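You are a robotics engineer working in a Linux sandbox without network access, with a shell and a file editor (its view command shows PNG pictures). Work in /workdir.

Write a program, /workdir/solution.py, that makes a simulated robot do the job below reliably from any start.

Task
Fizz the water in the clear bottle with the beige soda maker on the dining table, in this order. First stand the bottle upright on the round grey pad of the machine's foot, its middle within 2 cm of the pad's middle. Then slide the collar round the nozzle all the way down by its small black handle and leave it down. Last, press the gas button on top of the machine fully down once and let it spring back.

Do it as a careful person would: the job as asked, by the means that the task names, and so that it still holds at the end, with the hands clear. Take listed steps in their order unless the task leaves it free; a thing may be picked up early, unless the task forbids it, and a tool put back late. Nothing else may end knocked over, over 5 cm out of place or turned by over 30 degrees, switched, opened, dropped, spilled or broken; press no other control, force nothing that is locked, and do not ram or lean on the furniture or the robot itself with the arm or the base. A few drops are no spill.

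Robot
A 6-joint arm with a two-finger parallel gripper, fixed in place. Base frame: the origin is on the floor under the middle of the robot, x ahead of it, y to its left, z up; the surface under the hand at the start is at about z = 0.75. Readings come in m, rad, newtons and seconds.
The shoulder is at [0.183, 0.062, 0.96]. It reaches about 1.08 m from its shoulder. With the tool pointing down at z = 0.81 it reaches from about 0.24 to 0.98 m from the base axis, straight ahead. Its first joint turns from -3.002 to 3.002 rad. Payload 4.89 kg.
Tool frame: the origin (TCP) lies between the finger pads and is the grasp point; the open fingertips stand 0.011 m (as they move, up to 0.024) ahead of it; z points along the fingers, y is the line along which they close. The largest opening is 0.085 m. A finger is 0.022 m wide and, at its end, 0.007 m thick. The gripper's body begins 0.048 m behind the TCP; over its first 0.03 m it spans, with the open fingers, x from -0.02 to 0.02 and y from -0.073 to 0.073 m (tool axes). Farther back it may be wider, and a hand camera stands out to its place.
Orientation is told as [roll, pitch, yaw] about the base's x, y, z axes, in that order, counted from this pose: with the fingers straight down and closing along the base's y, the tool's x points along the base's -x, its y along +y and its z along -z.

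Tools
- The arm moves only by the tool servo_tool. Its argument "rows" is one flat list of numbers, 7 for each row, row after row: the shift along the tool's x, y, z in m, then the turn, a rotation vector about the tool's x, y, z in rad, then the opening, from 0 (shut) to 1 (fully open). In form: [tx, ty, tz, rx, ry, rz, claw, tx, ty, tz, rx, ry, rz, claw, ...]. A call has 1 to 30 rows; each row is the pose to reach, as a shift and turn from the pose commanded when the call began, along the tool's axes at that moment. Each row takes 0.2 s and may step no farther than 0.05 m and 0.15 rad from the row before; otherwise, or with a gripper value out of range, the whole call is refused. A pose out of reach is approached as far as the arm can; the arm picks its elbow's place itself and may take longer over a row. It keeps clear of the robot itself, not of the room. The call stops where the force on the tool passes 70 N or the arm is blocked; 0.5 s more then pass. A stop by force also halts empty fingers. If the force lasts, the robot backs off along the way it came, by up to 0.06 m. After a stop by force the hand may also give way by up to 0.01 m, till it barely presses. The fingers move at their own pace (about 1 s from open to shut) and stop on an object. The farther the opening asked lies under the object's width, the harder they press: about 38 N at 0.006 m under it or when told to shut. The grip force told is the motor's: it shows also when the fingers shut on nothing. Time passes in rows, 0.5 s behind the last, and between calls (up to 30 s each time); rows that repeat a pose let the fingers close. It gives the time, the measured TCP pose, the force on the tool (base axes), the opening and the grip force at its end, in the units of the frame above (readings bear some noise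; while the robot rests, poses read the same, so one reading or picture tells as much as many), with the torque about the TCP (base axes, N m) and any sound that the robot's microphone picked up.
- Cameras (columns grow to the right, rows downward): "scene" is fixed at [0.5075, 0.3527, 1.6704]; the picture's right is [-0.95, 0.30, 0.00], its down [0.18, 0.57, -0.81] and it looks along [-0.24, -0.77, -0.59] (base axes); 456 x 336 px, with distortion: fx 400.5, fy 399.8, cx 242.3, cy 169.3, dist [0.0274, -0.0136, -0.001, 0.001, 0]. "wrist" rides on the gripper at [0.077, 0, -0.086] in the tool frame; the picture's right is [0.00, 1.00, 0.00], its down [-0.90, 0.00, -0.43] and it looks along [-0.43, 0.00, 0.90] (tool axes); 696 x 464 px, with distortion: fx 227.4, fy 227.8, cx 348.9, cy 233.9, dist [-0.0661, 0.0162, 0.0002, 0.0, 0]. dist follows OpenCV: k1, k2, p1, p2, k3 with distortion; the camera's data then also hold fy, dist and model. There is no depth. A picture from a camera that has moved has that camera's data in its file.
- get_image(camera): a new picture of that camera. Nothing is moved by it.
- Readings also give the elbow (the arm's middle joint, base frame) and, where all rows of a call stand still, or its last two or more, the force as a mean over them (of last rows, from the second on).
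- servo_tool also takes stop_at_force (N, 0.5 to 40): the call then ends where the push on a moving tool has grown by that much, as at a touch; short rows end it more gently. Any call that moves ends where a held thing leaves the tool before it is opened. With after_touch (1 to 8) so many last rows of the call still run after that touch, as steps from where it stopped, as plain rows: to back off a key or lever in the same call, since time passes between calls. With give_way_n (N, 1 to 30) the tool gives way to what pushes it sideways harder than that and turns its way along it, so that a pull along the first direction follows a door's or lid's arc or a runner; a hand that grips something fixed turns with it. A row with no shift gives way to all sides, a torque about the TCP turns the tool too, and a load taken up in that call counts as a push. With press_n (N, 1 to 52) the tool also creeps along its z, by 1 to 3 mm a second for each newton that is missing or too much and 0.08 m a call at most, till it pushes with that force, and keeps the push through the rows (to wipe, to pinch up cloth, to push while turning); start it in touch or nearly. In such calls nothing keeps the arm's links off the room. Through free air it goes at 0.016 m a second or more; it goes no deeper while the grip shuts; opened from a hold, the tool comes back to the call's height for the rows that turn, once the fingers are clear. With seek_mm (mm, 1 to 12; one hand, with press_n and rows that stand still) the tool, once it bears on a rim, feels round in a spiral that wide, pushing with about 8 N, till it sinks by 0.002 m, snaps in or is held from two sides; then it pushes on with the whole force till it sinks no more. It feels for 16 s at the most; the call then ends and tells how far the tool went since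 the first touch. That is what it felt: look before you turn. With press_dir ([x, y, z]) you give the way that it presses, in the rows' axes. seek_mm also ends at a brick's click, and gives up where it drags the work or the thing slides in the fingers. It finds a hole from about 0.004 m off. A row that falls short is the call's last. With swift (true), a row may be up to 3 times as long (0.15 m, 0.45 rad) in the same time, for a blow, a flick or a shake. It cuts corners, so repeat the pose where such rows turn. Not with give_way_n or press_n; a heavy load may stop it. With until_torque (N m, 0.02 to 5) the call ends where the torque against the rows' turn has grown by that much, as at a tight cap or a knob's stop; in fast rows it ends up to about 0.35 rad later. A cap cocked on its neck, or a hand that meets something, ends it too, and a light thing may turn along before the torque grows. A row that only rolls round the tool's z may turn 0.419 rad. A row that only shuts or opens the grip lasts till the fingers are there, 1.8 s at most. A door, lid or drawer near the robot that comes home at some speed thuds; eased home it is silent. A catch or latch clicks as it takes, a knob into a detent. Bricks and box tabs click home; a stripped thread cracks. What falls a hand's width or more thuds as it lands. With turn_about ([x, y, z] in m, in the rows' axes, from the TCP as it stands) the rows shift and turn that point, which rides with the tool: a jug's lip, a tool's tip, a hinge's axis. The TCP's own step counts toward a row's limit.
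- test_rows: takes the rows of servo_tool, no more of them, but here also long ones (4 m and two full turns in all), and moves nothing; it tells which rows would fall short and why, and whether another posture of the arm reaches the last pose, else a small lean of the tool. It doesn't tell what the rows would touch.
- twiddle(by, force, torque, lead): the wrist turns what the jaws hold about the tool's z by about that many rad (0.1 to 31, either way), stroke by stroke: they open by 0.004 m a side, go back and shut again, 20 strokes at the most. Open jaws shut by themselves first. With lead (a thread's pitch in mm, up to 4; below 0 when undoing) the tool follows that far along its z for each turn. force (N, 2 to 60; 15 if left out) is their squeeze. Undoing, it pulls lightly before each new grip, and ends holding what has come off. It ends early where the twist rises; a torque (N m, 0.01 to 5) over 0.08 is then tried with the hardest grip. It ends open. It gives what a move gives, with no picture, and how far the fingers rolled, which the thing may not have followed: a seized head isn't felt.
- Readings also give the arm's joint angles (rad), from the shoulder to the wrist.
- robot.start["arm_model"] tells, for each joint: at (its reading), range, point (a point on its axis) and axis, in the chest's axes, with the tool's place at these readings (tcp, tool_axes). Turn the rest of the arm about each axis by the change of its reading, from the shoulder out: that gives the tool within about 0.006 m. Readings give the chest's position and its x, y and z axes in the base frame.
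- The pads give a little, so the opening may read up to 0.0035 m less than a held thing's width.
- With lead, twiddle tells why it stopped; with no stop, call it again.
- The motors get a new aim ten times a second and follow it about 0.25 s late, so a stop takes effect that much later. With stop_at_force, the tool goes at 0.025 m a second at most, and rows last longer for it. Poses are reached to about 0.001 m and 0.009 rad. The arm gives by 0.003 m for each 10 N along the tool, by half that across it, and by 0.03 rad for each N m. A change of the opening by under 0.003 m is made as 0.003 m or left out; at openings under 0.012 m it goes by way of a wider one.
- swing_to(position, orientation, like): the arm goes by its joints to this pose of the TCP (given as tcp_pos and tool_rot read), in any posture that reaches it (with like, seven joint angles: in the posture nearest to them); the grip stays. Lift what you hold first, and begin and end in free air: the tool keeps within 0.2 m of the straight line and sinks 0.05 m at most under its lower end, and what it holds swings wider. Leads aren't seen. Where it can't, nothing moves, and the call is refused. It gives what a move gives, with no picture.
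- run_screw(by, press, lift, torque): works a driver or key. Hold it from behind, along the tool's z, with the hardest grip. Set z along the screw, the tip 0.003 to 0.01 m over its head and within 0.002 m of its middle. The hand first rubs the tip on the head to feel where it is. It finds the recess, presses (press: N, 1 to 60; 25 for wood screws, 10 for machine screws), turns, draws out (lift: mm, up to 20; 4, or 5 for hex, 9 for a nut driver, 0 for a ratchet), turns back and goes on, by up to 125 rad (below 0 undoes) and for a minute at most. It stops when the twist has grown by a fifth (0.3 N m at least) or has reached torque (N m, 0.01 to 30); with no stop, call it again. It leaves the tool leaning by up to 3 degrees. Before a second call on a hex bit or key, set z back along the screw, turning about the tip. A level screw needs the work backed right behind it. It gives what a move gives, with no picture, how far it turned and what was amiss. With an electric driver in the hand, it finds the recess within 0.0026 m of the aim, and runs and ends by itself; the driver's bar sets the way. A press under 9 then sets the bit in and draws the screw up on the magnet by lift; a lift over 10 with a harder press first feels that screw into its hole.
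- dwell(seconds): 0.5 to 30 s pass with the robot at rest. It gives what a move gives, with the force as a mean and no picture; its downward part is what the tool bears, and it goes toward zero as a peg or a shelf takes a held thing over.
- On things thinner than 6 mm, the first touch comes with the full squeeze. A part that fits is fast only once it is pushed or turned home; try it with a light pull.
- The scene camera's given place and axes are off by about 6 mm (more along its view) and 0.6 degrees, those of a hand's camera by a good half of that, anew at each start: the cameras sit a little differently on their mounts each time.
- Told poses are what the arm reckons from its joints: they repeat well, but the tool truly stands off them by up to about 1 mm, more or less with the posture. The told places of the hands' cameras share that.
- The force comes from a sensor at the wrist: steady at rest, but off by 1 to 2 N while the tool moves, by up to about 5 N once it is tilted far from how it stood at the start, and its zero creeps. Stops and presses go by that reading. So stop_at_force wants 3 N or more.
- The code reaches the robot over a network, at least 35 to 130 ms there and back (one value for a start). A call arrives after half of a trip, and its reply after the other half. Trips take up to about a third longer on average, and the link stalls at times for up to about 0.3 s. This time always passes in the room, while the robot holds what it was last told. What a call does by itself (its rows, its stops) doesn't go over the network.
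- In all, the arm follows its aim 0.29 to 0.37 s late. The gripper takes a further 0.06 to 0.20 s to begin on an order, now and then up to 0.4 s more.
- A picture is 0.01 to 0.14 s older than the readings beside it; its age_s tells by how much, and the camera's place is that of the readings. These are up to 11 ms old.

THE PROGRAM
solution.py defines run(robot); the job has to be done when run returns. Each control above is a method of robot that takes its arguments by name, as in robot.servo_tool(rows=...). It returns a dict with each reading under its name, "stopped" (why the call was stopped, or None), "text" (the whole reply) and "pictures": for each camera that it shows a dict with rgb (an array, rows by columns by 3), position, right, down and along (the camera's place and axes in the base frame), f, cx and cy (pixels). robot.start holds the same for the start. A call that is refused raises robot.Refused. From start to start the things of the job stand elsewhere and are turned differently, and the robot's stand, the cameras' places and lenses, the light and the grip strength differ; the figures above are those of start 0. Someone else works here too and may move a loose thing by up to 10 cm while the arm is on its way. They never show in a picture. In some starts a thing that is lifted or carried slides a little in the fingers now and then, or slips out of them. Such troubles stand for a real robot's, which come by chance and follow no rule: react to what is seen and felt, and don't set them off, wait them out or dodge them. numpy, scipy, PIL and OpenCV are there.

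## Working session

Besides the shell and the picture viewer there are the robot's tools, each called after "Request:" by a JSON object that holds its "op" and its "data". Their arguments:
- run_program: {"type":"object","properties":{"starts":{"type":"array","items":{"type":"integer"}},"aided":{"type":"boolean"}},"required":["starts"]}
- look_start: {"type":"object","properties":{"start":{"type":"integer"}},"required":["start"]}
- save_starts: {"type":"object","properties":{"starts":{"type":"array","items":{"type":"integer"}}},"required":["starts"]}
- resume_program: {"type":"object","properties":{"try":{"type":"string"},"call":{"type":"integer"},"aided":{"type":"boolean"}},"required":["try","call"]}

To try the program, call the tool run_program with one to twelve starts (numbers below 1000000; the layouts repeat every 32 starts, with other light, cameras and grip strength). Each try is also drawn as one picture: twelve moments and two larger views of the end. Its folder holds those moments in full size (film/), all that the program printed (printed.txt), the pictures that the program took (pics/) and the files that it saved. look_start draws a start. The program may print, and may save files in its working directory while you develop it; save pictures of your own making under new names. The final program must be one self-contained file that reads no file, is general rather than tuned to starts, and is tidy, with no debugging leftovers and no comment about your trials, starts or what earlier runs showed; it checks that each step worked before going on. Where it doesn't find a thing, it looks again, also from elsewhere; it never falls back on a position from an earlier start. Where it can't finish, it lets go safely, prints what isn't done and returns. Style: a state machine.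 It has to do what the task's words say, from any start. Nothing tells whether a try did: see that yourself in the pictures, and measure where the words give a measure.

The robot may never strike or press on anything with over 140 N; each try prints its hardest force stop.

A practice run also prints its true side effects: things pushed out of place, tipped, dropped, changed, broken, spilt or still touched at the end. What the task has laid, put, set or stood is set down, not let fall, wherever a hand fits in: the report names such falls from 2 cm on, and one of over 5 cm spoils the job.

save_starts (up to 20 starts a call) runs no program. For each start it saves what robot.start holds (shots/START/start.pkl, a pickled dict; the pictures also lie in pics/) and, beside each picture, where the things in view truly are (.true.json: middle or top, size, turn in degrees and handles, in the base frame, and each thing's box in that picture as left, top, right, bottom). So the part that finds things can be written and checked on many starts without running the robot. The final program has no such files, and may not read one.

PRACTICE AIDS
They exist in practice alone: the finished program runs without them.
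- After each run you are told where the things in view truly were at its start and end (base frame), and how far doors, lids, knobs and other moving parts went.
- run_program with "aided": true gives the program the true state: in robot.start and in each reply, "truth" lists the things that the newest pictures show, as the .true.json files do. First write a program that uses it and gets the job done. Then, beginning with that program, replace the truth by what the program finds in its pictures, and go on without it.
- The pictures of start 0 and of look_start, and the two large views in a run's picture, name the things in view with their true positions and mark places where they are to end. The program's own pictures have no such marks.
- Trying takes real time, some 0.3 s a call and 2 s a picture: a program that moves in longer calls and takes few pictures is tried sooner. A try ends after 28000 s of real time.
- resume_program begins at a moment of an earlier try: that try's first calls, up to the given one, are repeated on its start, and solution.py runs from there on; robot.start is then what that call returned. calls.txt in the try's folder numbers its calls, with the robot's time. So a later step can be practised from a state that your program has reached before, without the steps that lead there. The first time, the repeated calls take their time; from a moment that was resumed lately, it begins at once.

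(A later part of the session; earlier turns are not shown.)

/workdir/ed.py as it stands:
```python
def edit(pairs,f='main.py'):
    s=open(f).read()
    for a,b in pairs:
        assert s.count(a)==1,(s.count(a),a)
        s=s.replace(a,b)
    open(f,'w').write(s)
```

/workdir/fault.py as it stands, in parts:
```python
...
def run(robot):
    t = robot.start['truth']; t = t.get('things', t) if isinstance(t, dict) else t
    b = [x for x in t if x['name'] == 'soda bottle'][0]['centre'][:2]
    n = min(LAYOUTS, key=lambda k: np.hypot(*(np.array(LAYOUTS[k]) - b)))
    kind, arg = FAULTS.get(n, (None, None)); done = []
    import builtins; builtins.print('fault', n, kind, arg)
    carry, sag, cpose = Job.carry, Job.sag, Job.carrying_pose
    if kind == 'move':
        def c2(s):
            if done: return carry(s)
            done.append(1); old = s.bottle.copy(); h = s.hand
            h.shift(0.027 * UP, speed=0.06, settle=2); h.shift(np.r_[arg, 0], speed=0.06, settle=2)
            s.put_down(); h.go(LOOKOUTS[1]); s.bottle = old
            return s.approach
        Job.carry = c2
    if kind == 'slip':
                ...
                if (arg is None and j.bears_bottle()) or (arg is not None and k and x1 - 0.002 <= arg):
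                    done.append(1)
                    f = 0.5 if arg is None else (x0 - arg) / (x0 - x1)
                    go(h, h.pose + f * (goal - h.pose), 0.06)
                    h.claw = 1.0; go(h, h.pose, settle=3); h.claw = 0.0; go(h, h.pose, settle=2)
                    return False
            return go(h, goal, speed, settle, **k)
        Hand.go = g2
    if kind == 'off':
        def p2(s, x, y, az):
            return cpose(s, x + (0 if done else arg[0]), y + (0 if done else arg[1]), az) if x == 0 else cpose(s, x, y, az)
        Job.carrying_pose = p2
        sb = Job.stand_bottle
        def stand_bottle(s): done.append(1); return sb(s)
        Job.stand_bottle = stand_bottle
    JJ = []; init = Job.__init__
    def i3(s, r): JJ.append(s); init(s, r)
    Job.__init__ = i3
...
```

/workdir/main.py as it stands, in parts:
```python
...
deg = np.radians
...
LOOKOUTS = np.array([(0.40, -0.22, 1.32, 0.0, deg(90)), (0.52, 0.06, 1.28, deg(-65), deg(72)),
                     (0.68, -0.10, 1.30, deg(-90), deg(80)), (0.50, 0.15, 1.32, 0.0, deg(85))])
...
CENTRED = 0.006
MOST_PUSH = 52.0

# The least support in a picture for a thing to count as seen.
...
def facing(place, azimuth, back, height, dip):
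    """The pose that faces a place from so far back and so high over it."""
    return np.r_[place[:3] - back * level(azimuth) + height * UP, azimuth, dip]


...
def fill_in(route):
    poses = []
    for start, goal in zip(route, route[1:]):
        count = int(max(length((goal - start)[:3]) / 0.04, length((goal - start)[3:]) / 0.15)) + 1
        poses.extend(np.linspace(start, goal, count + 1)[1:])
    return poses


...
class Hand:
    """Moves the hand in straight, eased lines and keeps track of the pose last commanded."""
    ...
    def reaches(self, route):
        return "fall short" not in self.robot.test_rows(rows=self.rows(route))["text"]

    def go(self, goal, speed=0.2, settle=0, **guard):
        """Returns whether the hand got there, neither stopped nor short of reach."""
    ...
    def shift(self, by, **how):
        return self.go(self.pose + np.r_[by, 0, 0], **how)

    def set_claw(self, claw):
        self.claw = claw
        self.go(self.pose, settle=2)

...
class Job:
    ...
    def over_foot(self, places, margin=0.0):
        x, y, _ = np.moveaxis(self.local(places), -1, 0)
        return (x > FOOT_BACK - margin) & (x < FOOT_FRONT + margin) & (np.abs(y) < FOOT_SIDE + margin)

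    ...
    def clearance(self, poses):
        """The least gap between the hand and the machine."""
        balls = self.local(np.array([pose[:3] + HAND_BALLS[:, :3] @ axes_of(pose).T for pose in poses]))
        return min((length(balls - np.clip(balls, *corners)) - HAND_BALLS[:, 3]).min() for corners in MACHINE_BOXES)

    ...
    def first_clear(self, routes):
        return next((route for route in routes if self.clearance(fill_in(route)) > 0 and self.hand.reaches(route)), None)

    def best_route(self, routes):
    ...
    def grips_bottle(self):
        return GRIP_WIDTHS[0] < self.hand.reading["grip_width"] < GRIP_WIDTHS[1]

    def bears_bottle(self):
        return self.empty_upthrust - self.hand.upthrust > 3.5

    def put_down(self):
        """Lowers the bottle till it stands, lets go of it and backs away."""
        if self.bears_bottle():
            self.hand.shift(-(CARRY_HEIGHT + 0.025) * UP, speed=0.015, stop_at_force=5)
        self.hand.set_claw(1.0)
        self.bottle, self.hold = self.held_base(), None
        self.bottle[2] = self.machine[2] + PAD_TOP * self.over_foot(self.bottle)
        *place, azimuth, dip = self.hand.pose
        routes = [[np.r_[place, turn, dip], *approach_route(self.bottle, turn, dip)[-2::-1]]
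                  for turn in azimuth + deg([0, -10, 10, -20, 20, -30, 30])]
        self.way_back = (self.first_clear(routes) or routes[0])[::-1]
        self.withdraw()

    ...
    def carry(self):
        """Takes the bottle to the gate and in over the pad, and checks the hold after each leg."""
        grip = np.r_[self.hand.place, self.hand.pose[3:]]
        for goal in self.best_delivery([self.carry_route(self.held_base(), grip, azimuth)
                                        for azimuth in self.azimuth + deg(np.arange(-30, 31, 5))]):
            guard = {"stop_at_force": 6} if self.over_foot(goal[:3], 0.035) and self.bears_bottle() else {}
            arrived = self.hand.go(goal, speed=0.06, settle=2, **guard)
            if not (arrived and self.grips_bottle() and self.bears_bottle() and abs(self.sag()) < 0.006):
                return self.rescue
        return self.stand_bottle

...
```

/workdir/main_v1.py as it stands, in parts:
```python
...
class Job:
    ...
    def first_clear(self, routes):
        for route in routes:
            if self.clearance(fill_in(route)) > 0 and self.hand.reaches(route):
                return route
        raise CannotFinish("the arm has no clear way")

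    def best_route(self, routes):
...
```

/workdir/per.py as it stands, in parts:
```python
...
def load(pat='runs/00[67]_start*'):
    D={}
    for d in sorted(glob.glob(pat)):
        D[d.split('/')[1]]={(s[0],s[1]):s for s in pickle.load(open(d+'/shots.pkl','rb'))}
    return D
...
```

Request:
{"op": "run_program", "data": {"starts": [11], "aided": true}}

```text
start 11: the program ran to its end; ended at 69 s after 259 calls; force stops 0; side effects: soda collar was not taken as far as it goes; picture: runs/019_start11/film.png
truly, at the start (base frame, m): soda bottle middle [0.398, -0.251, 0.866], turned -157.0 degrees; soda maker foot top [0.432, -0.421, 0.764], turned -160.0 degrees; bottle collar middle [0.43, -0.414, 1.047], slid to 0.0 (shut 0.0, open 0.05); gas button middle [0.44, -0.442, 1.138], slid to -0.0 (shut 0.0, open 0.003)
truly, at the end (base frame, m): soda bottle middle [0.398, -0.251, 0.866], turned -157.0 degrees; soda maker foot top [0.432, -0.421, 0.764], turned -160.0 degrees; bottle collar middle [0.43, -0.414, 1.047], slid to 0.0 (shut 0.0, open 0.05)
truly, parts that move: bottle collar slides from 0 (shut) to 50 (open) mm: 0 at the start, 0 to 0 on the way, 0 at the end; gas button slides from 0 (shut) to 3 (open) mm: -0 at the start, -0 to -0 on the way, -0 at the end
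(0.432, -0.371) [ 0.31 -0.14] az -25 dip 33 84 GATE -0.02 2.0
(0.432, -0.371) [ 0.31 -0.22] az -25 dip 23 6 pad -0.06 1.0
(0.432, -0.371) [ 0.35 -0.12] az -15 dip 28 15 pad -0.09 1.0
(0.432, -0.371) [ 0.35 -0.2 ] az -15 dip 23 4 pad 0.01 1.1
(0.432, -0.371) [ 0.39 -0.1 ] az 0 dip 28 6 pad 0.04 1.1
(0.432, -0.371) [ 0.4  -0.04] az 10 dip 28 6 pad 0.04 1.1
(0.432, -0.371) [ 0.4   -0.227] az -5 dip 18 1 pad 0.13 1.2
(0.432, -0.371) [ 0.44 -0.1 ] az 10 dip 23 1 pad 0.13 1.1
(0.432, -0.371) [0.47 0.  ] az 25 dip 23 1 pad 0.14 1.3
(0.432, -0.371) [ 0.5  -0.07] az 20 dip 23 1 pad 0.18 1.3
(0.432, -0.371) [0.58 0.03] az 30 dip 23 1 pad 0.18 1.4
(0.432, -0.371) [ 0.56 -0.07] az 20 dip 23 1 pad 0.18 1.3
(0.432, -0.371) [ 0.68 -0.26] az 10 dip 23 1 pad 0.18 1.5
(0.432, -0.371) [ 0.85 -0.25] az 15 dip 23 1 pad 0.18 1.4
(0.482, -0.471) [ 0.31 -0.14] az -25 dip 33 84 GATE -0.02 2.2
(0.482, -0.471) [ 0.31 -0.22] az -25 dip 23 6 pad -0.06 1.1
(0.482, -0.471) [ 0.35 -0.12] az -15 dip 28 15 pad -0.09 1.1
(0.482, -0.471) [ 0.35 -0.2 ] az -15 dip 23 4 pad 0.01 1.2
(0.482, -0.471) [ 0.39 -0.1 ] az 0 dip 28 6 pad 0.04 1.2
(0.482, -0.471) [ 0.4  -0.04] az 10 dip 28 6 pad 0.04 1.3
(0.482, -0.471) [ 0.4   -0.227] az -5 dip 18 1 pad 0.13 1.3
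(0.482, -0.471) [ 0.44 -0.1 ] az 10 dip 23 1 pad 0.13 1.2
(0.482, -0.471) [0.47 0.  ] az 30 dip 18 1 pad 0.12 1.4
(0.482, -0.471) [ 0.5  -0.07] az 20 dip 18 1 pad 0.19 1.4
(0.482, -0.471) [0.58 0.03] az 35 dip 18 1 pad 0.27 1.4
(0.482, -0.471) [ 0.56 -0.07] az 25 dip 18 1 pad 0.30 1.3
(0.482, -0.471) [ 0.68 -0.26] az 5 dip 18 1 pad 0.21 1.4
(0.482, -0.471) [ 0.85 -0.25] az 15 dip 18 1 pad 0.29 1.3
```

```bash
cd /workdir && cat > e.py <<'E'
from ed import edit
edit([("""        return next((route for route in routes if self.clearance(fill_in(route)) > 0 and self.hand.reaches(route)), None)
""","""        for route in routes:
            if self.clearance(fill_in(route)) > 0 and self.hand.reaches(route):
                return route
        return None
""")])
edit([("""    carry, sag, cpose = Job.carry, Job.sag, Job.carrying_pose
""","""    carry = Job.carry
    if kind == 'put':
        h = Hand(robot); h.go(LOOKOUTS[0]); b0, b1 = np.r_[b, .75], np.r_[arg, .75]
        for p, z, v in ((b0, .45, .2), (b0, .215, .15)): h.go(facing(p, deg(-30), 0, z, deg(90)), v, settle=2)
        h.set_claw(0.0)
        for p, z, v in ((b0, .235, .05), (b1, .235, .08), (b1, .215, .03)): h.go(facing(p, deg(-30), 0, z, deg(90)), v, settle=2)
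        h.set_claw(1.0); h.go(facing(b1, deg(-30), 0, .45, deg(90))); h.go(LOOKOUTS[0])
        real = robot
        class P:
            start = {**real.start, **{k: h.reading[k] for k in ('tcp_pos', 'tool_rot', 'joint angles')}}
            def __getattr__(s, k): return getattr(real, k)
        robot = P()
"""),
("""        def p2(s, x, y, az):
            return cpose(s, x + (0 if done else arg[0]), y + (0 if done else arg[1]), az) if x == 0 else cpose(s, x, y, az)
        Job.carrying_pose = p2
""","""        cr = Job.carry_route
        def p2(s, *a):
            r = cr(s, *a)
            if not done: r[-1][:2] += arg
            return r
        Job.carry_route = p2
""")],'fault.py')
E
python e.py
cat > faults.txt <<'E'
FAULTS = {0:('put',(0.35,-0.12)),13:('put',(0.32,-0.14)),11:('put',(0.315,-0.3)),9:('put',(0.39,-0.1)),12:('put',(0.47,-0.02)),16:('put',(0.42,-0.06)),17:('put',(0.34,-0.38)),19:('put',(0.6,0.0))}
E
cat main.py dev.py layouts.txt faults.txt fault.py > solution.py
```

```text
(no output)
```

Request:
{"op": "run_program", "data": {"starts": [96,109,107,41,44,48,49,51], "aided": true}}

```text
start 96: the program ran to its end; ended at 165 s after 95 calls; force stops 0; side effects: none; picture: runs/020_start96/film.png
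truly, at the start (base frame, m): soda bottle middle [0.4, -0.227, 0.866], turned 57.0 degrees; soda maker foot top [0.432, -0.371, 0.764], turned -160.0 degrees; bottle collar middle [0.43, -0.364, 1.047], slid to 0.0 (shut 0.0, open 0.05); gas button middle [0.44, -0.392, 1.138], slid to -0.0 (shut 0.0, open 0.003); soda maker middle [0.448, -0.415, 0.942], turned -160.0 degrees
truly, at the end (base frame, m): soda bottle middle [0.431, -0.37, 0.88], turned 41.0 degrees; bottle collar middle [0.43, -0.364, 0.997], slid to 0.05 (shut 0.0, open 0.05); gas button middle [0.44, -0.392, 1.138], slid to -0.0 (shut 0.0, open 0.003); soda maker middle [0.448, -0.415, 0.942], turned -160.0 degrees
truly, parts that move: bottle collar slides from 0 (shut) to 50 (open) mm: 0 at the start, 0 to 50 on the way, 50 at the end; gas button slides from 0 (shut) to 3 (open) mm: -0 at the start, -0 to 3 on the way, -0 at the end
fault 0 put (0.35, -0.12)
fimac memac fibot apapp grgri cacar stbot inins locol inins prbut inins The water is fizzed.

start 109: the program ran to its end; ended at 161 s after 95 calls; force stops 0; side effects: none; picture: runs/020_start109/film.png
truly, at the start (base frame, m): soda bottle middle [0.4, -0.226, 0.866], turned -148.0 degrees; soda maker foot top [0.482, -0.471, 0.764], turned -160.0 degrees; bottle collar middle [0.48, -0.464, 1.047], slid to 0.0 (shut 0.0, open 0.05); gas button middle [0.49, -0.492, 1.138], slid to -0.0 (shut 0.0, open 0.003)
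truly, at the end (base frame, m): soda bottle middle [0.481, -0.474, 0.88], turned -136.0 degrees; bottle collar middle [0.48, -0.464, 0.997], slid to 0.05 (shut 0.0, open 0.05); gas button middle [0.49, -0.492, 1.138], slid to -0.0 (shut 0.0, open 0.003)
truly, parts that move: bottle collar slides from 0 (shut) to 50 (open) mm: 0 at the start, 0 to 50 on the way, 50 at the end; gas button slides from 0 (shut) to 3 (open) mm: -0 at the start, -0 to 3 on the way, -0 at the end
fault 13 put (0.32, -0.14)
fimac memac fibot apapp grgri cacar stbot inins locol inins prbut inins The water is fizzed.

start 107: the program ran to its end; ended at 160 s after 95 calls; force stops 0; side effects: none; picture: runs/020_start107/film.png
truly, at the start (base frame, m): soda bottle middle [0.398, -0.251, 0.866], turned -157.0 degrees; soda maker foot top [0.432, -0.421, 0.764], turned -160.0 degrees; bottle collar middle [0.43, -0.414, 1.047], slid to 0.0 (shut 0.0, open 0.05); gas button middle [0.44, -0.442, 1.138], slid to -0.0 (shut 0.0, open 0.003); soda maker middle [0.448, -0.465, 0.942], turned -160.0 degrees
truly, at the end (base frame, m): soda bottle middle [0.433, -0.423, 0.88], turned -142.0 degrees; bottle collar middle [0.43, -0.414, 0.997], slid to 0.05 (shut 0.0, open 0.05); gas button middle [0.44, -0.442, 1.138], slid to -0.0 (shut 0.0, open 0.003)
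truly, parts that move: bottle collar slides from 0 (shut) to 50 (open) mm: 0 at the start, 0 to 50 on the way, 50 at the end; gas button slides from 0 (shut) to 3 (open) mm: -0 at the start, -0 to 3 on the way, -0 at the end
fault 11 put (0.315, -0.3)
fimac memac fibot apapp grgri cacar stbot inins locol inins prbut inins The water is fizzed.

start 41: the program ran to its end; ended at 239 s after 159 calls; force stops 0; side effects: none; picture: runs/020_start41/film.png
truly, at the start (base frame, m): soda bottle middle [0.429, -0.195, 0.866], turned 151.0 degrees; soda maker foot top [0.482, -0.371, 0.764], turned -160.0 degrees; bottle collar middle [0.48, -0.364, 1.047], slid to 0.0 (shut 0.0, open 0.05); gas button middle [0.49, -0.392, 1.138], slid to -0.0 (shut 0.0, open 0.003)
truly, at the end (base frame, m): soda bottle middle [0.483, -0.37, 0.88], turned 133.0 degrees; soda maker foot top [0.482, -0.371, 0.764], turned -160.0 degrees; bottle collar middle [0.48, -0.364, 0.997], slid to 0.05 (shut 0.0, open 0.05); gas button middle [0.49, -0.392, 1.138], slid to -0.0 (shut 0.0, open 0.003); soda maker middle [0.498, -0.415, 0.942], turned -160.0 degrees
truly, parts that move: bottle collar slides from 0 (shut) to 50 (open) mm: 0 at the start, 0 to 50 on the way, 50 at the end; gas button slides from 0 (shut) to 3 (open) mm: -0 at the start, -0 to 3 on the way, -0 at the end
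fault 9 put (0.39, -0.1)
fimac memac fibot apapp grgri cacar reres stbot apapp grgri cacar stbot inins apapp grgri cacar stbot inins locol inins prbut inins The water is fizzed.

start 44: the program ran to its end; ended at 173 s after 96 calls; force stops 0; side effects: none; picture: runs/020_start44/film.png
truly, at the start (base frame, m): soda bottle middle [0.561, -0.068, 0.866], turned -152.0 degrees; soda maker foot top [0.482, -0.371, 0.764], turned -160.0 degrees; bottle collar middle [0.48, -0.364, 1.047], slid to 0.0 (shut 0.0, open 0.05); gas button middle [0.49, -0.392, 1.138], slid to -0.0 (shut 0.0, open 0.003)
truly, at the end (base frame, m): soda bottle middle [0.483, -0.374, 0.88], turned -176.0 degrees; bottle collar middle [0.48, -0.364, 0.997], slid to 0.05 (shut 0.0, open 0.05); gas button middle [0.49, -0.392, 1.138], slid to -0.0 (shut 0.0, open 0.003); soda maker middle [0.498, -0.415, 0.942], turned -160.0 degrees
truly, parts that move: bottle collar slides from 0 (shut) to 50 (open) mm: 0 at the start, 0 to 50 on the way, 50 at the end; gas button slides from 0 (shut) to 3 (open) mm: -0 at the start, -0 to 3 on the way, -0 at the end
fault 12 put (0.47, -0.02)
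fimac memac fibot apapp grgri cacar stbot inins locol inins prbut inins The water is fizzed.

start 48: the program ran to its end; ended at 200 s after 120 calls; force stops 0; side effects: none; picture: runs/020_start48/film.png
truly, at the start (base frame, m): soda bottle middle [0.565, -0.14, 0.866], turned 22.0 degrees; soda maker foot top [0.432, -0.421, 0.764], turned -160.0 degrees; bottle collar middle [0.43, -0.414, 1.047], slid to 0.0 (shut 0.0, open 0.05); gas button middle [0.44, -0.442, 1.138], slid to -0.0 (shut 0.0, open 0.003)
truly, at the end (base frame, m): soda bottle middle [0.433, -0.421, 0.88], turned -3.0 degrees; soda maker foot top [0.432, -0.421, 0.764], turned -160.0 degrees; bottle collar middle [0.43, -0.414, 0.997], slid to 0.05 (shut 0.0, open 0.05); gas button middle [0.44, -0.442, 1.138], slid to -0.0 (shut 0.0, open 0.003)
truly, parts that move: bottle collar slides from 0 (shut) to 50 (open) mm: 0 at the start, 0 to 50 on the way, 50 at the end; gas button slides from 0 (shut) to 3 (open) mm: -0 at the start, -0 to 3 on the way, -0 at the end
fault 16 put (0.42, -0.06)
fimac memac fibot apapp grgri cacar reres stbot apapp grgri cacar stbot inins locol inins prbut inins The water is fizzed.

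start 49: the program ran to its end; ended at 197 s after 121 calls; force stops 0; side effects: none; picture: runs/020_start49/film.png
truly, at the start (base frame, m): soda bottle middle [0.441, -0.242, 0.866], turned -88.0 degrees; soda maker foot top [0.432, -0.421, 0.764], turned -160.0 degrees; bottle collar middle [0.43, -0.414, 1.047], slid to 0.0 (shut 0.0, open 0.05); gas button middle [0.44, -0.442, 1.138], slid to -0.0 (shut 0.0, open 0.003)
truly, at the end (base frame, m): soda bottle middle [0.418, -0.441, 0.88], turned -87.0 degrees; soda maker foot top [0.418, -0.441, 0.764], turned -152.0 degrees; bottle collar middle [0.414, -0.435, 0.997], slid to 0.05 (shut 0.0, open 0.05); gas button middle [0.428, -0.461, 1.138], slid to -0.0 (shut 0.0, open 0.003)
truly, parts that move: bottle collar slides from 0 (shut) to 50 (open) mm: 0 at the start, 0 to 50 on the way, 50 at the end; gas button slides from 0 (shut) to 3 (open) mm: -0 at the start, -0 to 3 on the way, -0 at the end
fault 17 put (0.34, -0.38)
fimac memac fibot apapp grgri cacar reres stbot apapp grgri cacar stbot inins locol inins prbut inins The water is fizzed.

start 51: the program ran to its end; ended at 172 s after 95 calls; force stops 0; side effects: none; picture: runs/020_start51/film.png
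truly, at the start (base frame, m): soda bottle middle [0.572, -0.09, 0.866], turned 173.0 degrees; soda maker foot top [0.482, -0.421, 0.764], turned -160.0 degrees; bottle collar middle [0.48, -0.414, 1.047], slid to 0.0 (shut 0.0, open 0.05); gas button middle [0.49, -0.442, 1.138], slid to -0.0 (shut 0.0, open 0.003)
truly, at the end (base frame, m): soda bottle middle [0.482, -0.422, 0.88], turned 149.0 degrees; bottle collar middle [0.48, -0.414, 0.997], slid to 0.05 (shut 0.0, open 0.05); gas button middle [0.49, -0.442, 1.138], slid to -0.0 (shut 0.0, open 0.003)
truly, parts that move: bottle collar slides from 0 (shut) to 50 (open) mm: 0 at the start, 0 to 50 on the way, 50 at the end; gas button slides from 0 (shut) to 3 (open) mm: -0 at the start, -0 to 3 on the way, -0 at the end
fault 19 put (0.6, 0.0)
fimac memac fibot apapp grgri cacar stbot inins locol inins prbut inins The water is fizzed.
```

```bash
cd /workdir && python - <<'E'
import pickle
shots,*_=pickle.load(open('runs/020_start49/shots.pkl','rb'))
last=None
for i,s in enumerate(shots):
    t=s[3].get('bottle collar',{}).get('centre')
    if t!=last: print(i,s[0],t); last=t
E
head -16 runs/020_start49/calls.txt | cut -c1-200; for s in 41 48 49; do echo "#### $s"; awk '/== grip/{f=1} /== approach/{if(f) exit} f' runs/020_start$s/log.txt | grep -v MACHINE | cut -c1-170; done
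```

```text
0 find_machine [0.415, -0.435, 1.047]
28 inspect [0.414, -0.435, 0.997]
1 2.5 s servo_tool
2 4.8 s servo_tool
3 8.3 s servo_tool
4 11.0 s servo_tool
5 12.9 s servo_tool
6 17.4 s servo_tool
7 19.7 s servo_tool
8 22.5 s servo_tool
9 25.0 s servo_tool
10 27.3 s servo_tool
11 28.2 s servo_tool
12 28.2 s get_image
13 28.4 s get_image
14 34.8 s get_image
15 37.5 s servo_tool
16 37.5 s get_image
#### 41
== grip
  pic 13 wrist [0.39, -0.1, 0.866] 0
    sup CUP_RIM wrist 0.68 /0.29 [ 0.3886 -0.0996  0.7503] 16
  mv 64.0 [0.3879, -0.0957, 0.8887] F [2.0, -1.0, 0.3] w 0.0769 32.4 q5 2.48 
== carry
  test every row is in reach
  mv 66.9 [0.3867, -0.0964, 0.9164] F [-1.8, 0.5, 3.2] w 0.076 33.2 q5 2.48 
== rescue
== stand_bottle
  mv 69.2 [0.3865, -0.0963, 0.9164] F [1.4, -0.8, -0.5] w 0.0853 0.0 q5 2.48 
  test every row is in reach
  mv 70.3 [0.3865, -0.0963, 0.9164] F [1.3, -0.9, -0.4] w 0.0853 0.0 q5 2.48 
  mv 72.0 [0.3732, -0.0631, 0.9182] F [1.2, -1.2, -0.2] w 0.0853 0.0 q5 2.46 
  mv 73.4 [0.3558, -0.0157, 0.9784] F [1.0, -0.7, -0.2] w 0.0853 0.0 q5 2.37 
  mv 74.7 [0.3562, -0.0162, 1.0484] F [0.7, -0.5, -0.1] w 0.0853 0.0 q5 2.17 
  mv 76.7 [0.353, -0.0057, 1.1996] F [0.7, -0.5, -0.4] w 0.0853 0.1 q5 2.04 
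#### 48
== grip
  pic 13 wrist [0.483, -0.1, 0.866] 0
    sup CUP_RIM wrist 0.55 /0.19 [ 0.4828 -0.1005  0.7505] 16
  mv 65.8 [0.4797, -0.0979, 0.8822] F [3.2, -0.1, -0.4] w 0.0756 37.6 q5 2.33 
== carry
  test every row is in reach
  mv 67.9 [0.4789, -0.0985, 0.9075] F [0.8, -0.6, -7.3] w 0.076 37.1 q5 2.33 
  pic 14 wrist [0.484, -0.105, 0.87] 1
    sup CUP_RIM wrist 0.14 /0.09 [ 0.4827 -0.1005  0.771 ] 26
== rescue
== stand_bottle
  mv 70.2 [0.479, -0.0991, 0.9037] F [3.1, -1.7, -0.9] w 0.076 37.7 q5 2.32 stopped in row 8: the force on the tool changed by as much as was asked; the commanded pose no
  mv 72.1 [0.479, -0.0991, 0.9037] F [2.8, -1.4, 0.2] w 0.0853 0.0 q5 2.32 
  test every row is in reach
  mv 73.1 [0.479, -0.0991, 0.9038] F [2.7, -1.1, 0.0] w 0.0853 0.1 q5 2.32 
  mv 74.8 [0.4579, -0.0693, 0.9123] F [2.2, -1.6, 0.1] w 0.0853 0.2 q5 2.35 
  mv 76.3 [0.4293, -0.0277, 0.9721] F [1.0, -0.7, -0.3] w 0.0853 0.1 q5 2.20 
  mv 77.6 [0.4292, -0.0279, 1.0423] F [1.4, -0.4, -0.3] w 0.0853 0.0 q5 2.04 
  mv 79.5 [0.4234, -0.0193, 1.2] F [1.3, -0.2, -1.0] w 0.0853 0.1 q5 1.93 
#### 49
== grip
  pic 13 wrist [0.342, -0.371, 0.866] 0
    sup CUP_RIM wrist 0.51 /0.23 [ 0.3415 -0.3698  0.7502] 16
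  mv 68.4 [0.3398, -0.3655, 0.8831] F [0.7, -3.3, 5.3] w 0.0792 30.2 q5 2.14 
== carry
  test every row is in reach
  mv 70.4 [0.3378, -0.3658, 0.9101] F [0.9, -2.9, -4.4] w 0.0796 30.8 q5 2.13 
  pic 14 wrist [0.338, -0.372, 0.869] 0
    sup CUP_RIM wrist 0.23 /0.23 [ 0.336  -0.3701  0.7593] 52
== rescue
  mv 71.8 [0.3378, -0.3657, 0.9182] F [0.9, -3.1, -4.4] w 0.0796 30.7 q5 2.13 
  mv 73.6 [0.3325, -0.3562, 0.9179] F [1.3, -3.4, -3.9] w 0.0796 31.5 q5 2.13 
== stand_bottle
  mv 76.2 [0.3325, -0.3563, 0.9074] F [0.6, -2.7, -1.3] w 0.0796 30.7 q5 2.13 stopped in row 10: the force on the tool changed by as much as was asked; the commanded pose
  mv 77.5 [0.3325, -0.3563, 0.9074] F [1.1, -2.7, 3.4] w 0.0851 0.1 q5 2.13 
  test every row is in reach
  mv 78.4 [0.3325, -0.3563, 0.9073] F [1.1, -2.6, 3.3] w 0.0851 0.1 q5 2.13 
  mv 80.1 [0.3311, -0.3202, 0.9122] F [0.5, -3.4, 3.0] w 0.0851 0.0 q5 2.16 
  mv 81.6 [0.3286, -0.2702, 0.9722] F [0.9, -3.4, 2.1] w 0.0851 0.0 q5 2.06 
  mv 82.9 [0.3279, -0.2702, 1.0423] F [0.8, -3.3, 1.4] w 0.0851 0.0 q5 1.93 
  mv 84.8 [0.3279, -0.2583, 1.1998] F [0.9, -2.9, 1.0] w 0.0851 0.2 q5 1.85 
```

View /workdir/runs/020_start49/film.png

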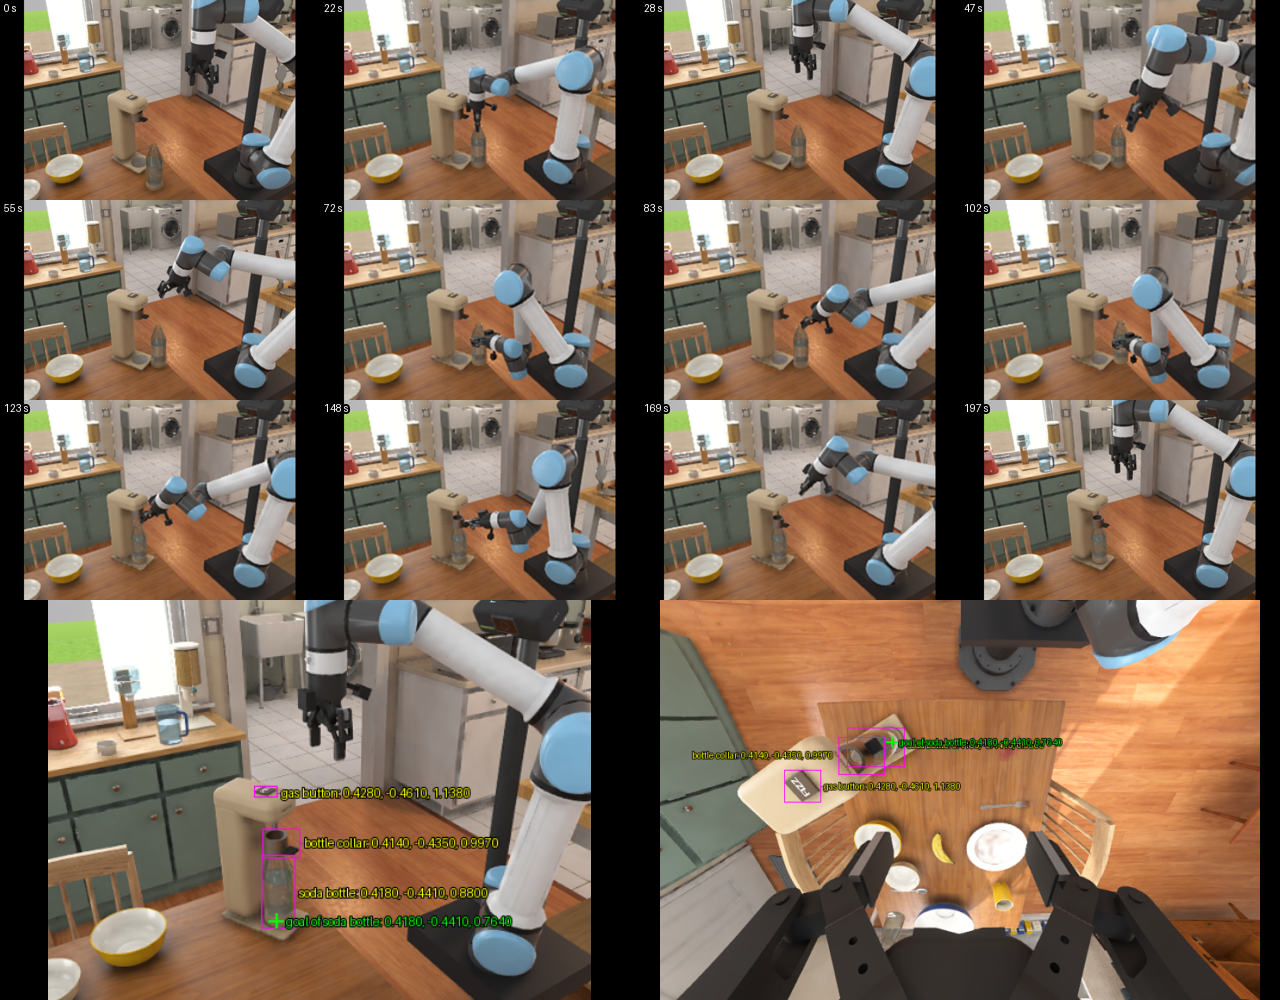

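```bash
cd /workdir && python - <<'E'
import pickle,glob,numpy as np
n=0
for f in sorted(glob.glob('runs/*/shots.pkl')):
    try: shots,*_=pickle.load(open(f,'rb'))
    except Exception as e: continue
    if not shots or len(shots[0])<4 or not isinstance(shots[0][3],dict): continue
    n+=1
    b=[s[3]['soda bottle']['centre'][:2] for s in shots[:14] if 'soda bottle' in s[3]]
    m=[s[3]['gas button']['centre'][:2] for s in shots if 'gas button' in s[3]]
    if b and (np.ptp(b,axis=0).max()>0.002 or np.ptp(m,axis=0).max()>0.0015): print(f,np.ptp(b,axis=0),np.ptp(m,axis=0))
print(n)
E
awk '/== grip/{n++} n==2' runs/020_start41/log.txt | grep -v MACHINE | cut -c1-150 | head -48
```

```text
52
== grip
  pic 19 wrist [0.387, -0.101, 0.866] 0
    sup CUP_RIM wrist 0.67 /0.29 [ 0.3862 -0.1014  0.7498] 17
  mv 92.4 [0.3852, -0.098, 0.8883] F [2.3, 1.1, -0.2] w 0.0756 32.3 q5 2.47 
== carry
  test every row is in reach
  mv 94.5 [0.3847, -0.0987, 0.9149] F [0.9, -1.0, -7.5] w 0.0756 32.6 q5 2.47 
  pic 20 wrist [0.387, -0.103, 0.893] 0
    sup CUP_RIM wrist 0.78 /0.39 [ 0.386  -0.1022  0.7771] 16
  mv 100.2 [0.442, -0.2645, 0.9144] F [1.0, -1.0, -7.3] w 0.0756 32.6 q5 2.08 
  pic 21 wrist [0.445, -0.271, 0.888] 5
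    sup CUP_RIM wrist 0.43 /0.19 [ 0.4442 -0.2676  0.7786] 12
  mv 103.1 [0.4542, -0.299, 0.915] F [1.1, -0.6, -7.3] w 0.0756 32.6 q5 2.02 
  pic 22 wrist [0.457, -0.305, 0.889] 5
    sup CUP_RIM wrist 0.36 /0.11 [ 0.4573 -0.3018  0.7792] 12
  mv 106.0 [0.4672, -0.3334, 0.9146] F [1.1, -0.9, -7.1] w 0.0756 32.6 q5 1.98 
  pic 23 wrist [0.47, -0.34, 0.888] 5
    sup CUP_RIM wrist 0.37 /0.15 [ 0.4703 -0.3362  0.7788] 12
  mv 108.8 [0.4794, -0.3676, 0.915] F [1.2, -0.8, -7.0] w 0.0756 32.5 q5 1.94 
  pic 24 wrist [0.482, -0.374, 0.889] 5
    sup CUP_RIM wrist 0.39 /0.22 [ 0.4825 -0.3704  0.7787] 13
== stand_bottle
  mv 111.2 [0.4799, -0.3686, 0.9085] F [1.0, -1.1, -4.6] w 0.0756 32.7 q5 1.94 stopped in row 8: the force on the tool changed by as much as was asked
  mv 112.5 [0.4799, -0.3686, 0.9085] F [0.9, -0.9, -0.1] w 0.0853 0.1 q5 1.94 
  test every row is in reach
  mv 113.6 [0.4799, -0.3686, 0.9085] F [0.9, -1.3, -0.2] w 0.0853 0.0 q5 1.94 
  mv 115.5 [0.4673, -0.3338, 0.9323] F [0.8, -1.3, -0.3] w 0.0853 0.2 q5 1.93 
  mv 117.7 [0.4502, -0.2873, 0.9922] F [1.1, -0.9, 0.1] w 0.0853 0.1 q5 1.92 
  mv 119.1 [0.4504, -0.2866, 1.063] F [0.7, -0.6, -0.1] w 0.0853 0.1 q5 1.84 
  mv 121.0 [0.4468, -0.2774, 1.2141] F [0.7, -0.7, 0.0] w 0.0853 0.0 q5 1.78 
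== inspect
  mv 122.3 [0.4309, -0.2294, 1.2] F [0.9, -0.9, -0.3] w 0.0853 0.0 q5 1.85 
  mv 125.1 [0.369, -0.2569, 1.1305] F [0.8, -0.6, 0.6] w 0.0853 0.0 q5 1.29 
  pic 25 wrist [0.485, -0.386, 0.88] 0
  mv 128.0 [0.4958, -0.2097, 1.1297] F [0.3, -0.9, -0.6] w 0.0853 0.0 q5 2.27 
  pic 26 wrist [0.485, -0.386, 0.88] 0
    sup BOTTLE wrist 0.65  [ 0.4851 -0.3853  0.7643] 
    sup BOTTLE wrist 0.66  [ 0.4851 -0.3853  0.7643] 
    sup HANDLE wrist 0.72 /0.06 [ 0.4822 -0.3707  0.7498  1.921 ] 13
    sup HANDLE wrist 0.80 /0.14 [ 0.4822 -0.3707  0.7508  1.921 ] 11
== approach
  mv 130.8 [0.4304, -0.2282, 1.2003] F [0.6, -0.1, -0.5] w 0.0853 0.1 q5 1.86 
  test every row is in reach
  mv 133.3 [0.4278, -0.3023, 1.2142] F [0.2, -0.2, 0.2] w 0.0853 0.0 q5 1.56 
  pic 27 wrist [0.485, -0.386, 0.88] 0
  pic 28 scene [0.485, -0.386, 0.88] 0
    sup BOTTLE wrist 0.64  [ 0.4857 -0.3862  0.7643] 
  mv 136.4 [0.4339, -0.3114, 1.0558] F [0.6, -0.6, 0.2] w 0.0853 0.0 q5 1.56 
```

```bash
cd /workdir && cat > e.py <<'E'
from ed import edit
edit([("""guard = {"stop_at_force": 6} if self.over_foot(goal[:3], 0.035) and self.bears_bottle() else {}""",
"""guard = {"stop_at_force": TOUCH} if self.bears_bottle() else {}"""),
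("speed=0.015, stop_at_force=5)","speed=0.015, stop_at_force=TOUCH)"),
("MOST_PUSH = 52.0\n","TOUCH, MOST_PUSH = 5.0, 52.0\n")])
edit([("""    if kind == 'off':
""","""    if kind == 'drop':
        real2 = robot; cnt = []
        class D:
            start = real2.start
            def __getattr__(s, k): return getattr(real2, k)
            def servo_tool(s, **k):
                if 'stop_at_force' in k and len(k['rows']) > 70 and not done:
                    done.append(1); r = np.reshape(k['rows'], (-1, 7)); m = len(r) // 3; r[m:m + arg, 6] = 1.0; k['rows'] = r.ravel().tolist()
                return real2.servo_tool(**k)
        robot = D()
    if kind == 'off':
""")],'fault.py')
E
python e.py
cat > faults.txt <<'E'
FAULTS = {12:('drop',2),15:('drop',2),19:('drop',3)}
E
cat main.py dev.py layouts.txt faults.txt fault.py > solution.py
```

```text
(no output)
```

Request:
{"op": "run_program", "data": {"starts": [76,79,83], "aided": true}}

```text
start 76: the program ran to its end; ended at 173 s after 109 calls; force stops 0; side effects: none; picture: runs/021_start76/film.png
truly, at the start (base frame, m): soda bottle middle [0.561, -0.068, 0.866], turned -152.0 degrees; soda maker foot top [0.482, -0.371, 0.764], turned -160.0 degrees; bottle collar middle [0.48, -0.364, 1.047], slid to 0.0 (shut 0.0, open 0.05); gas button middle [0.49, -0.392, 1.138], slid to -0.0 (shut 0.0, open 0.003)
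truly, at the end (base frame, m): soda bottle middle [0.481, -0.371, 0.88], turned -176.0 degrees; soda maker foot top [0.482, -0.371, 0.764], turned -160.0 degrees; bottle collar middle [0.48, -0.364, 0.997], slid to 0.05 (shut 0.0, open 0.05); gas button middle [0.49, -0.392, 1.138], slid to -0.0 (shut 0.0, open 0.003); soda maker middle [0.498, -0.415, 0.942], turned -160.0 degrees
truly, parts that move: bottle collar slides from 0 (shut) to 50 (open) mm: 0 at the start, 0 to 50 on the way, 50 at the end; gas button slides from 0 (shut) to 3 (open) mm: -0 at the start, -0 to 3 on the way, -0 at the end
fault 12 drop 2
fimac memac fibot apapp grgri cacar reres stbot apapp grgri cacar stbot inins locol inins prbut inins The water is fizzed.

start 79: the program ran to its end; ended at 188 s after 113 calls; force stops 0; side effects: none; picture: runs/021_start79/film.png
truly, at the start (base frame, m): soda bottle middle [0.759, -0.276, 0.866], turned 167.0 degrees; soda maker foot top [0.532, -0.421, 0.764], turned -160.0 degrees; bottle collar middle [0.53, -0.414, 1.047], slid to 0.0 (shut 0.0, open 0.05); gas button middle [0.54, -0.442, 1.138], slid to -0.0 (shut 0.0, open 0.003)
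truly, at the end (base frame, m): soda bottle middle [0.533, -0.422, 0.88], turned 150.0 degrees; bottle collar middle [0.53, -0.414, 0.997], slid to 0.05 (shut 0.0, open 0.05); gas button middle [0.54, -0.442, 1.138], slid to -0.0 (shut 0.0, open 0.003)
truly, parts that move: bottle collar slides from 0 (shut) to 50 (open) mm: 0 at the start, 0 to 50 on the way, 50 at the end; gas button slides from 0 (shut) to 3 (open) mm: -0 at the start, -0 to 3 on the way, -0 at the end
fault 15 drop 2
fimac memac fibot apapp grgri cacar reres stbot apapp grgri cacar stbot inins locol inins prbut inins The water is fizzed.

start 83: the program ran to its end; ended at 202 s after 131 calls; force stops 0; side effects: none; picture: runs/021_start83/film.png
truly, at the start (base frame, m): soda bottle middle [0.572, -0.09, 0.866], turned 173.0 degrees; soda maker foot top [0.482, -0.421, 0.764], turned -160.0 degrees; bottle collar middle [0.48, -0.414, 1.047], slid to 0.0 (shut 0.0, open 0.05); gas button middle [0.49, -0.442, 1.138], slid to -0.0 (shut 0.0, open 0.003)
truly, at the end (base frame, m): soda bottle middle [0.482, -0.421, 0.88], turned 145.0 degrees; bottle collar middle [0.48, -0.414, 0.997], slid to 0.05 (shut 0.0, open 0.05); gas button middle [0.49, -0.442, 1.138], slid to -0.0 (shut 0.0, open 0.003)
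truly, parts that move: bottle collar slides from 0 (shut) to 50 (open) mm: 0 at the start, 0 to 50 on the way, 50 at the end; gas button slides from 0 (shut) to 3 (open) mm: -0 at the start, -0 to 3 on the way, -0 at the end
fault 19 drop 3
fimac memac fibot apapp grgri cacar reres stbot apapp grgri cacar reres stbot apapp grgri cacar stbot inins locol inins prbut inins The water is fizzed.
```

```bash
cd /workdir; for s in 76 79 83; do echo "#### $s"; awk '/== carry/{f=1} /== approach/{if(f) exit} f' runs/021_start$s/log.txt | grep -v MACHINE | cut -c1-170 | head -12; done
```

```text
#### 76
== carry
  test every row is in reach
  mv 40.8 [0.5565, -0.0687, 0.9088] F [0.4, -2.3, -7.6] w 0.0756 30.9 q5 2.18 
  pic 14 wrist [0.56, -0.07, 0.893] 1
    sup CUP_RIM wrist 0.63 /0.26 [ 0.5579 -0.0729  0.7778] 13
  mv 44.7 [0.5243, -0.1235, 0.9094] F [0.2, -2.5, -0.8] w 0.0853 0.0 q5 2.19 stopped in row 11: the force on the tool changed by as much as was asked; the commanded pose 
== rescue
== stand_bottle
  mv 46.0 [0.5244, -0.1234, 0.9092] F [0.6, -2.3, -0.5] w 0.0853 0.1 q5 2.19 
  test every row is in reach
  mv 47.0 [0.5243, -0.1234, 0.9092] F [0.1, -2.6, -0.5] w 0.0853 0.1 q5 2.19 
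  mv 48.7 [0.5015, -0.0947, 0.9111] F [0.7, -2.3, -0.7] w 0.0853 0.0 q5 2.21 
#### 79
== carry
  test every row is in reach
  mv 44.7 [0.757, -0.2727, 0.9088] F [-0.1, -0.1, -6.5] w 0.0787 39.9 q5 2.22 
  pic 14 wrist [0.759, -0.277, 0.892] 0
    sup CUP_RIM wrist 0.71 /0.23 [ 0.7588 -0.2757  0.7761] 17
  mv 48.2 [0.7389, -0.2238, 0.9087] F [-0.8, -0.6, -6.0] w 0.0787 40.0 q5 2.28 
  pic 15 wrist [0.741, -0.228, 0.892] 0
    sup CUP_RIM wrist 0.70 /0.23 [ 0.7407 -0.2268  0.776 ] 17
  mv 52.1 [0.6835, -0.2443, 0.9098] F [-1.5, -0.5, 0.5] w 0.0851 0.1 q5 2.27 stopped in row 11: the force on the tool changed by as much as was asked; the commanded pose 
== rescue
== stand_bottle
  mv 53.5 [0.6837, -0.244, 0.9096] F [-1.4, -0.2, 0.8] w 0.0851 0.0 q5 2.27 
#### 83
== carry
  test every row is in reach
  mv 40.9 [0.5689, -0.0851, 0.9111] F [0.0, 2.3, -0.7] w 0.0768 32.5 q5 2.26 
== rescue
== stand_bottle
  mv 42.4 [0.5688, -0.0859, 0.9103] F [-1.1, 1.0, -2.9] w 0.0851 0.0 q5 2.27 
  test every row is in reach
  mv 43.4 [0.5688, -0.0859, 0.9103] F [-1.6, 0.7, -3.2] w 0.0851 0.1 q5 2.27 
  mv 45.1 [0.5457, -0.0576, 0.9125] F [-1.5, 0.6, -2.9] w 0.0851 0.0 q5 2.29 
  mv 46.6 [0.5127, -0.0199, 0.9728] F [-1.3, 0.4, -1.4] w 0.0851 0.0 q5 2.15 
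  mv 48.1 [0.5126, -0.0203, 1.0427] F [-1.1, 0.5, -1.6] w 0.0851 0.0 q5 2.00 
  mv 50.0 [0.5062, -0.0123, 1.2007] F [-1.0, 0.2, -1.5] w 0.0851 0.1 q5 1.91 
```

```bash
cd /workdir && cat > e.py <<'E'
from ed import edit
edit([("""        if self.bears_bottle():
            self.hand.shift(-(CARRY""","""        if self.grips_bottle() or self.bears_bottle():
            self.hand.shift(-(CARRY""")])
E
python e.py; cat main.py dev.py > solution.py
```

```text
(no output)
```

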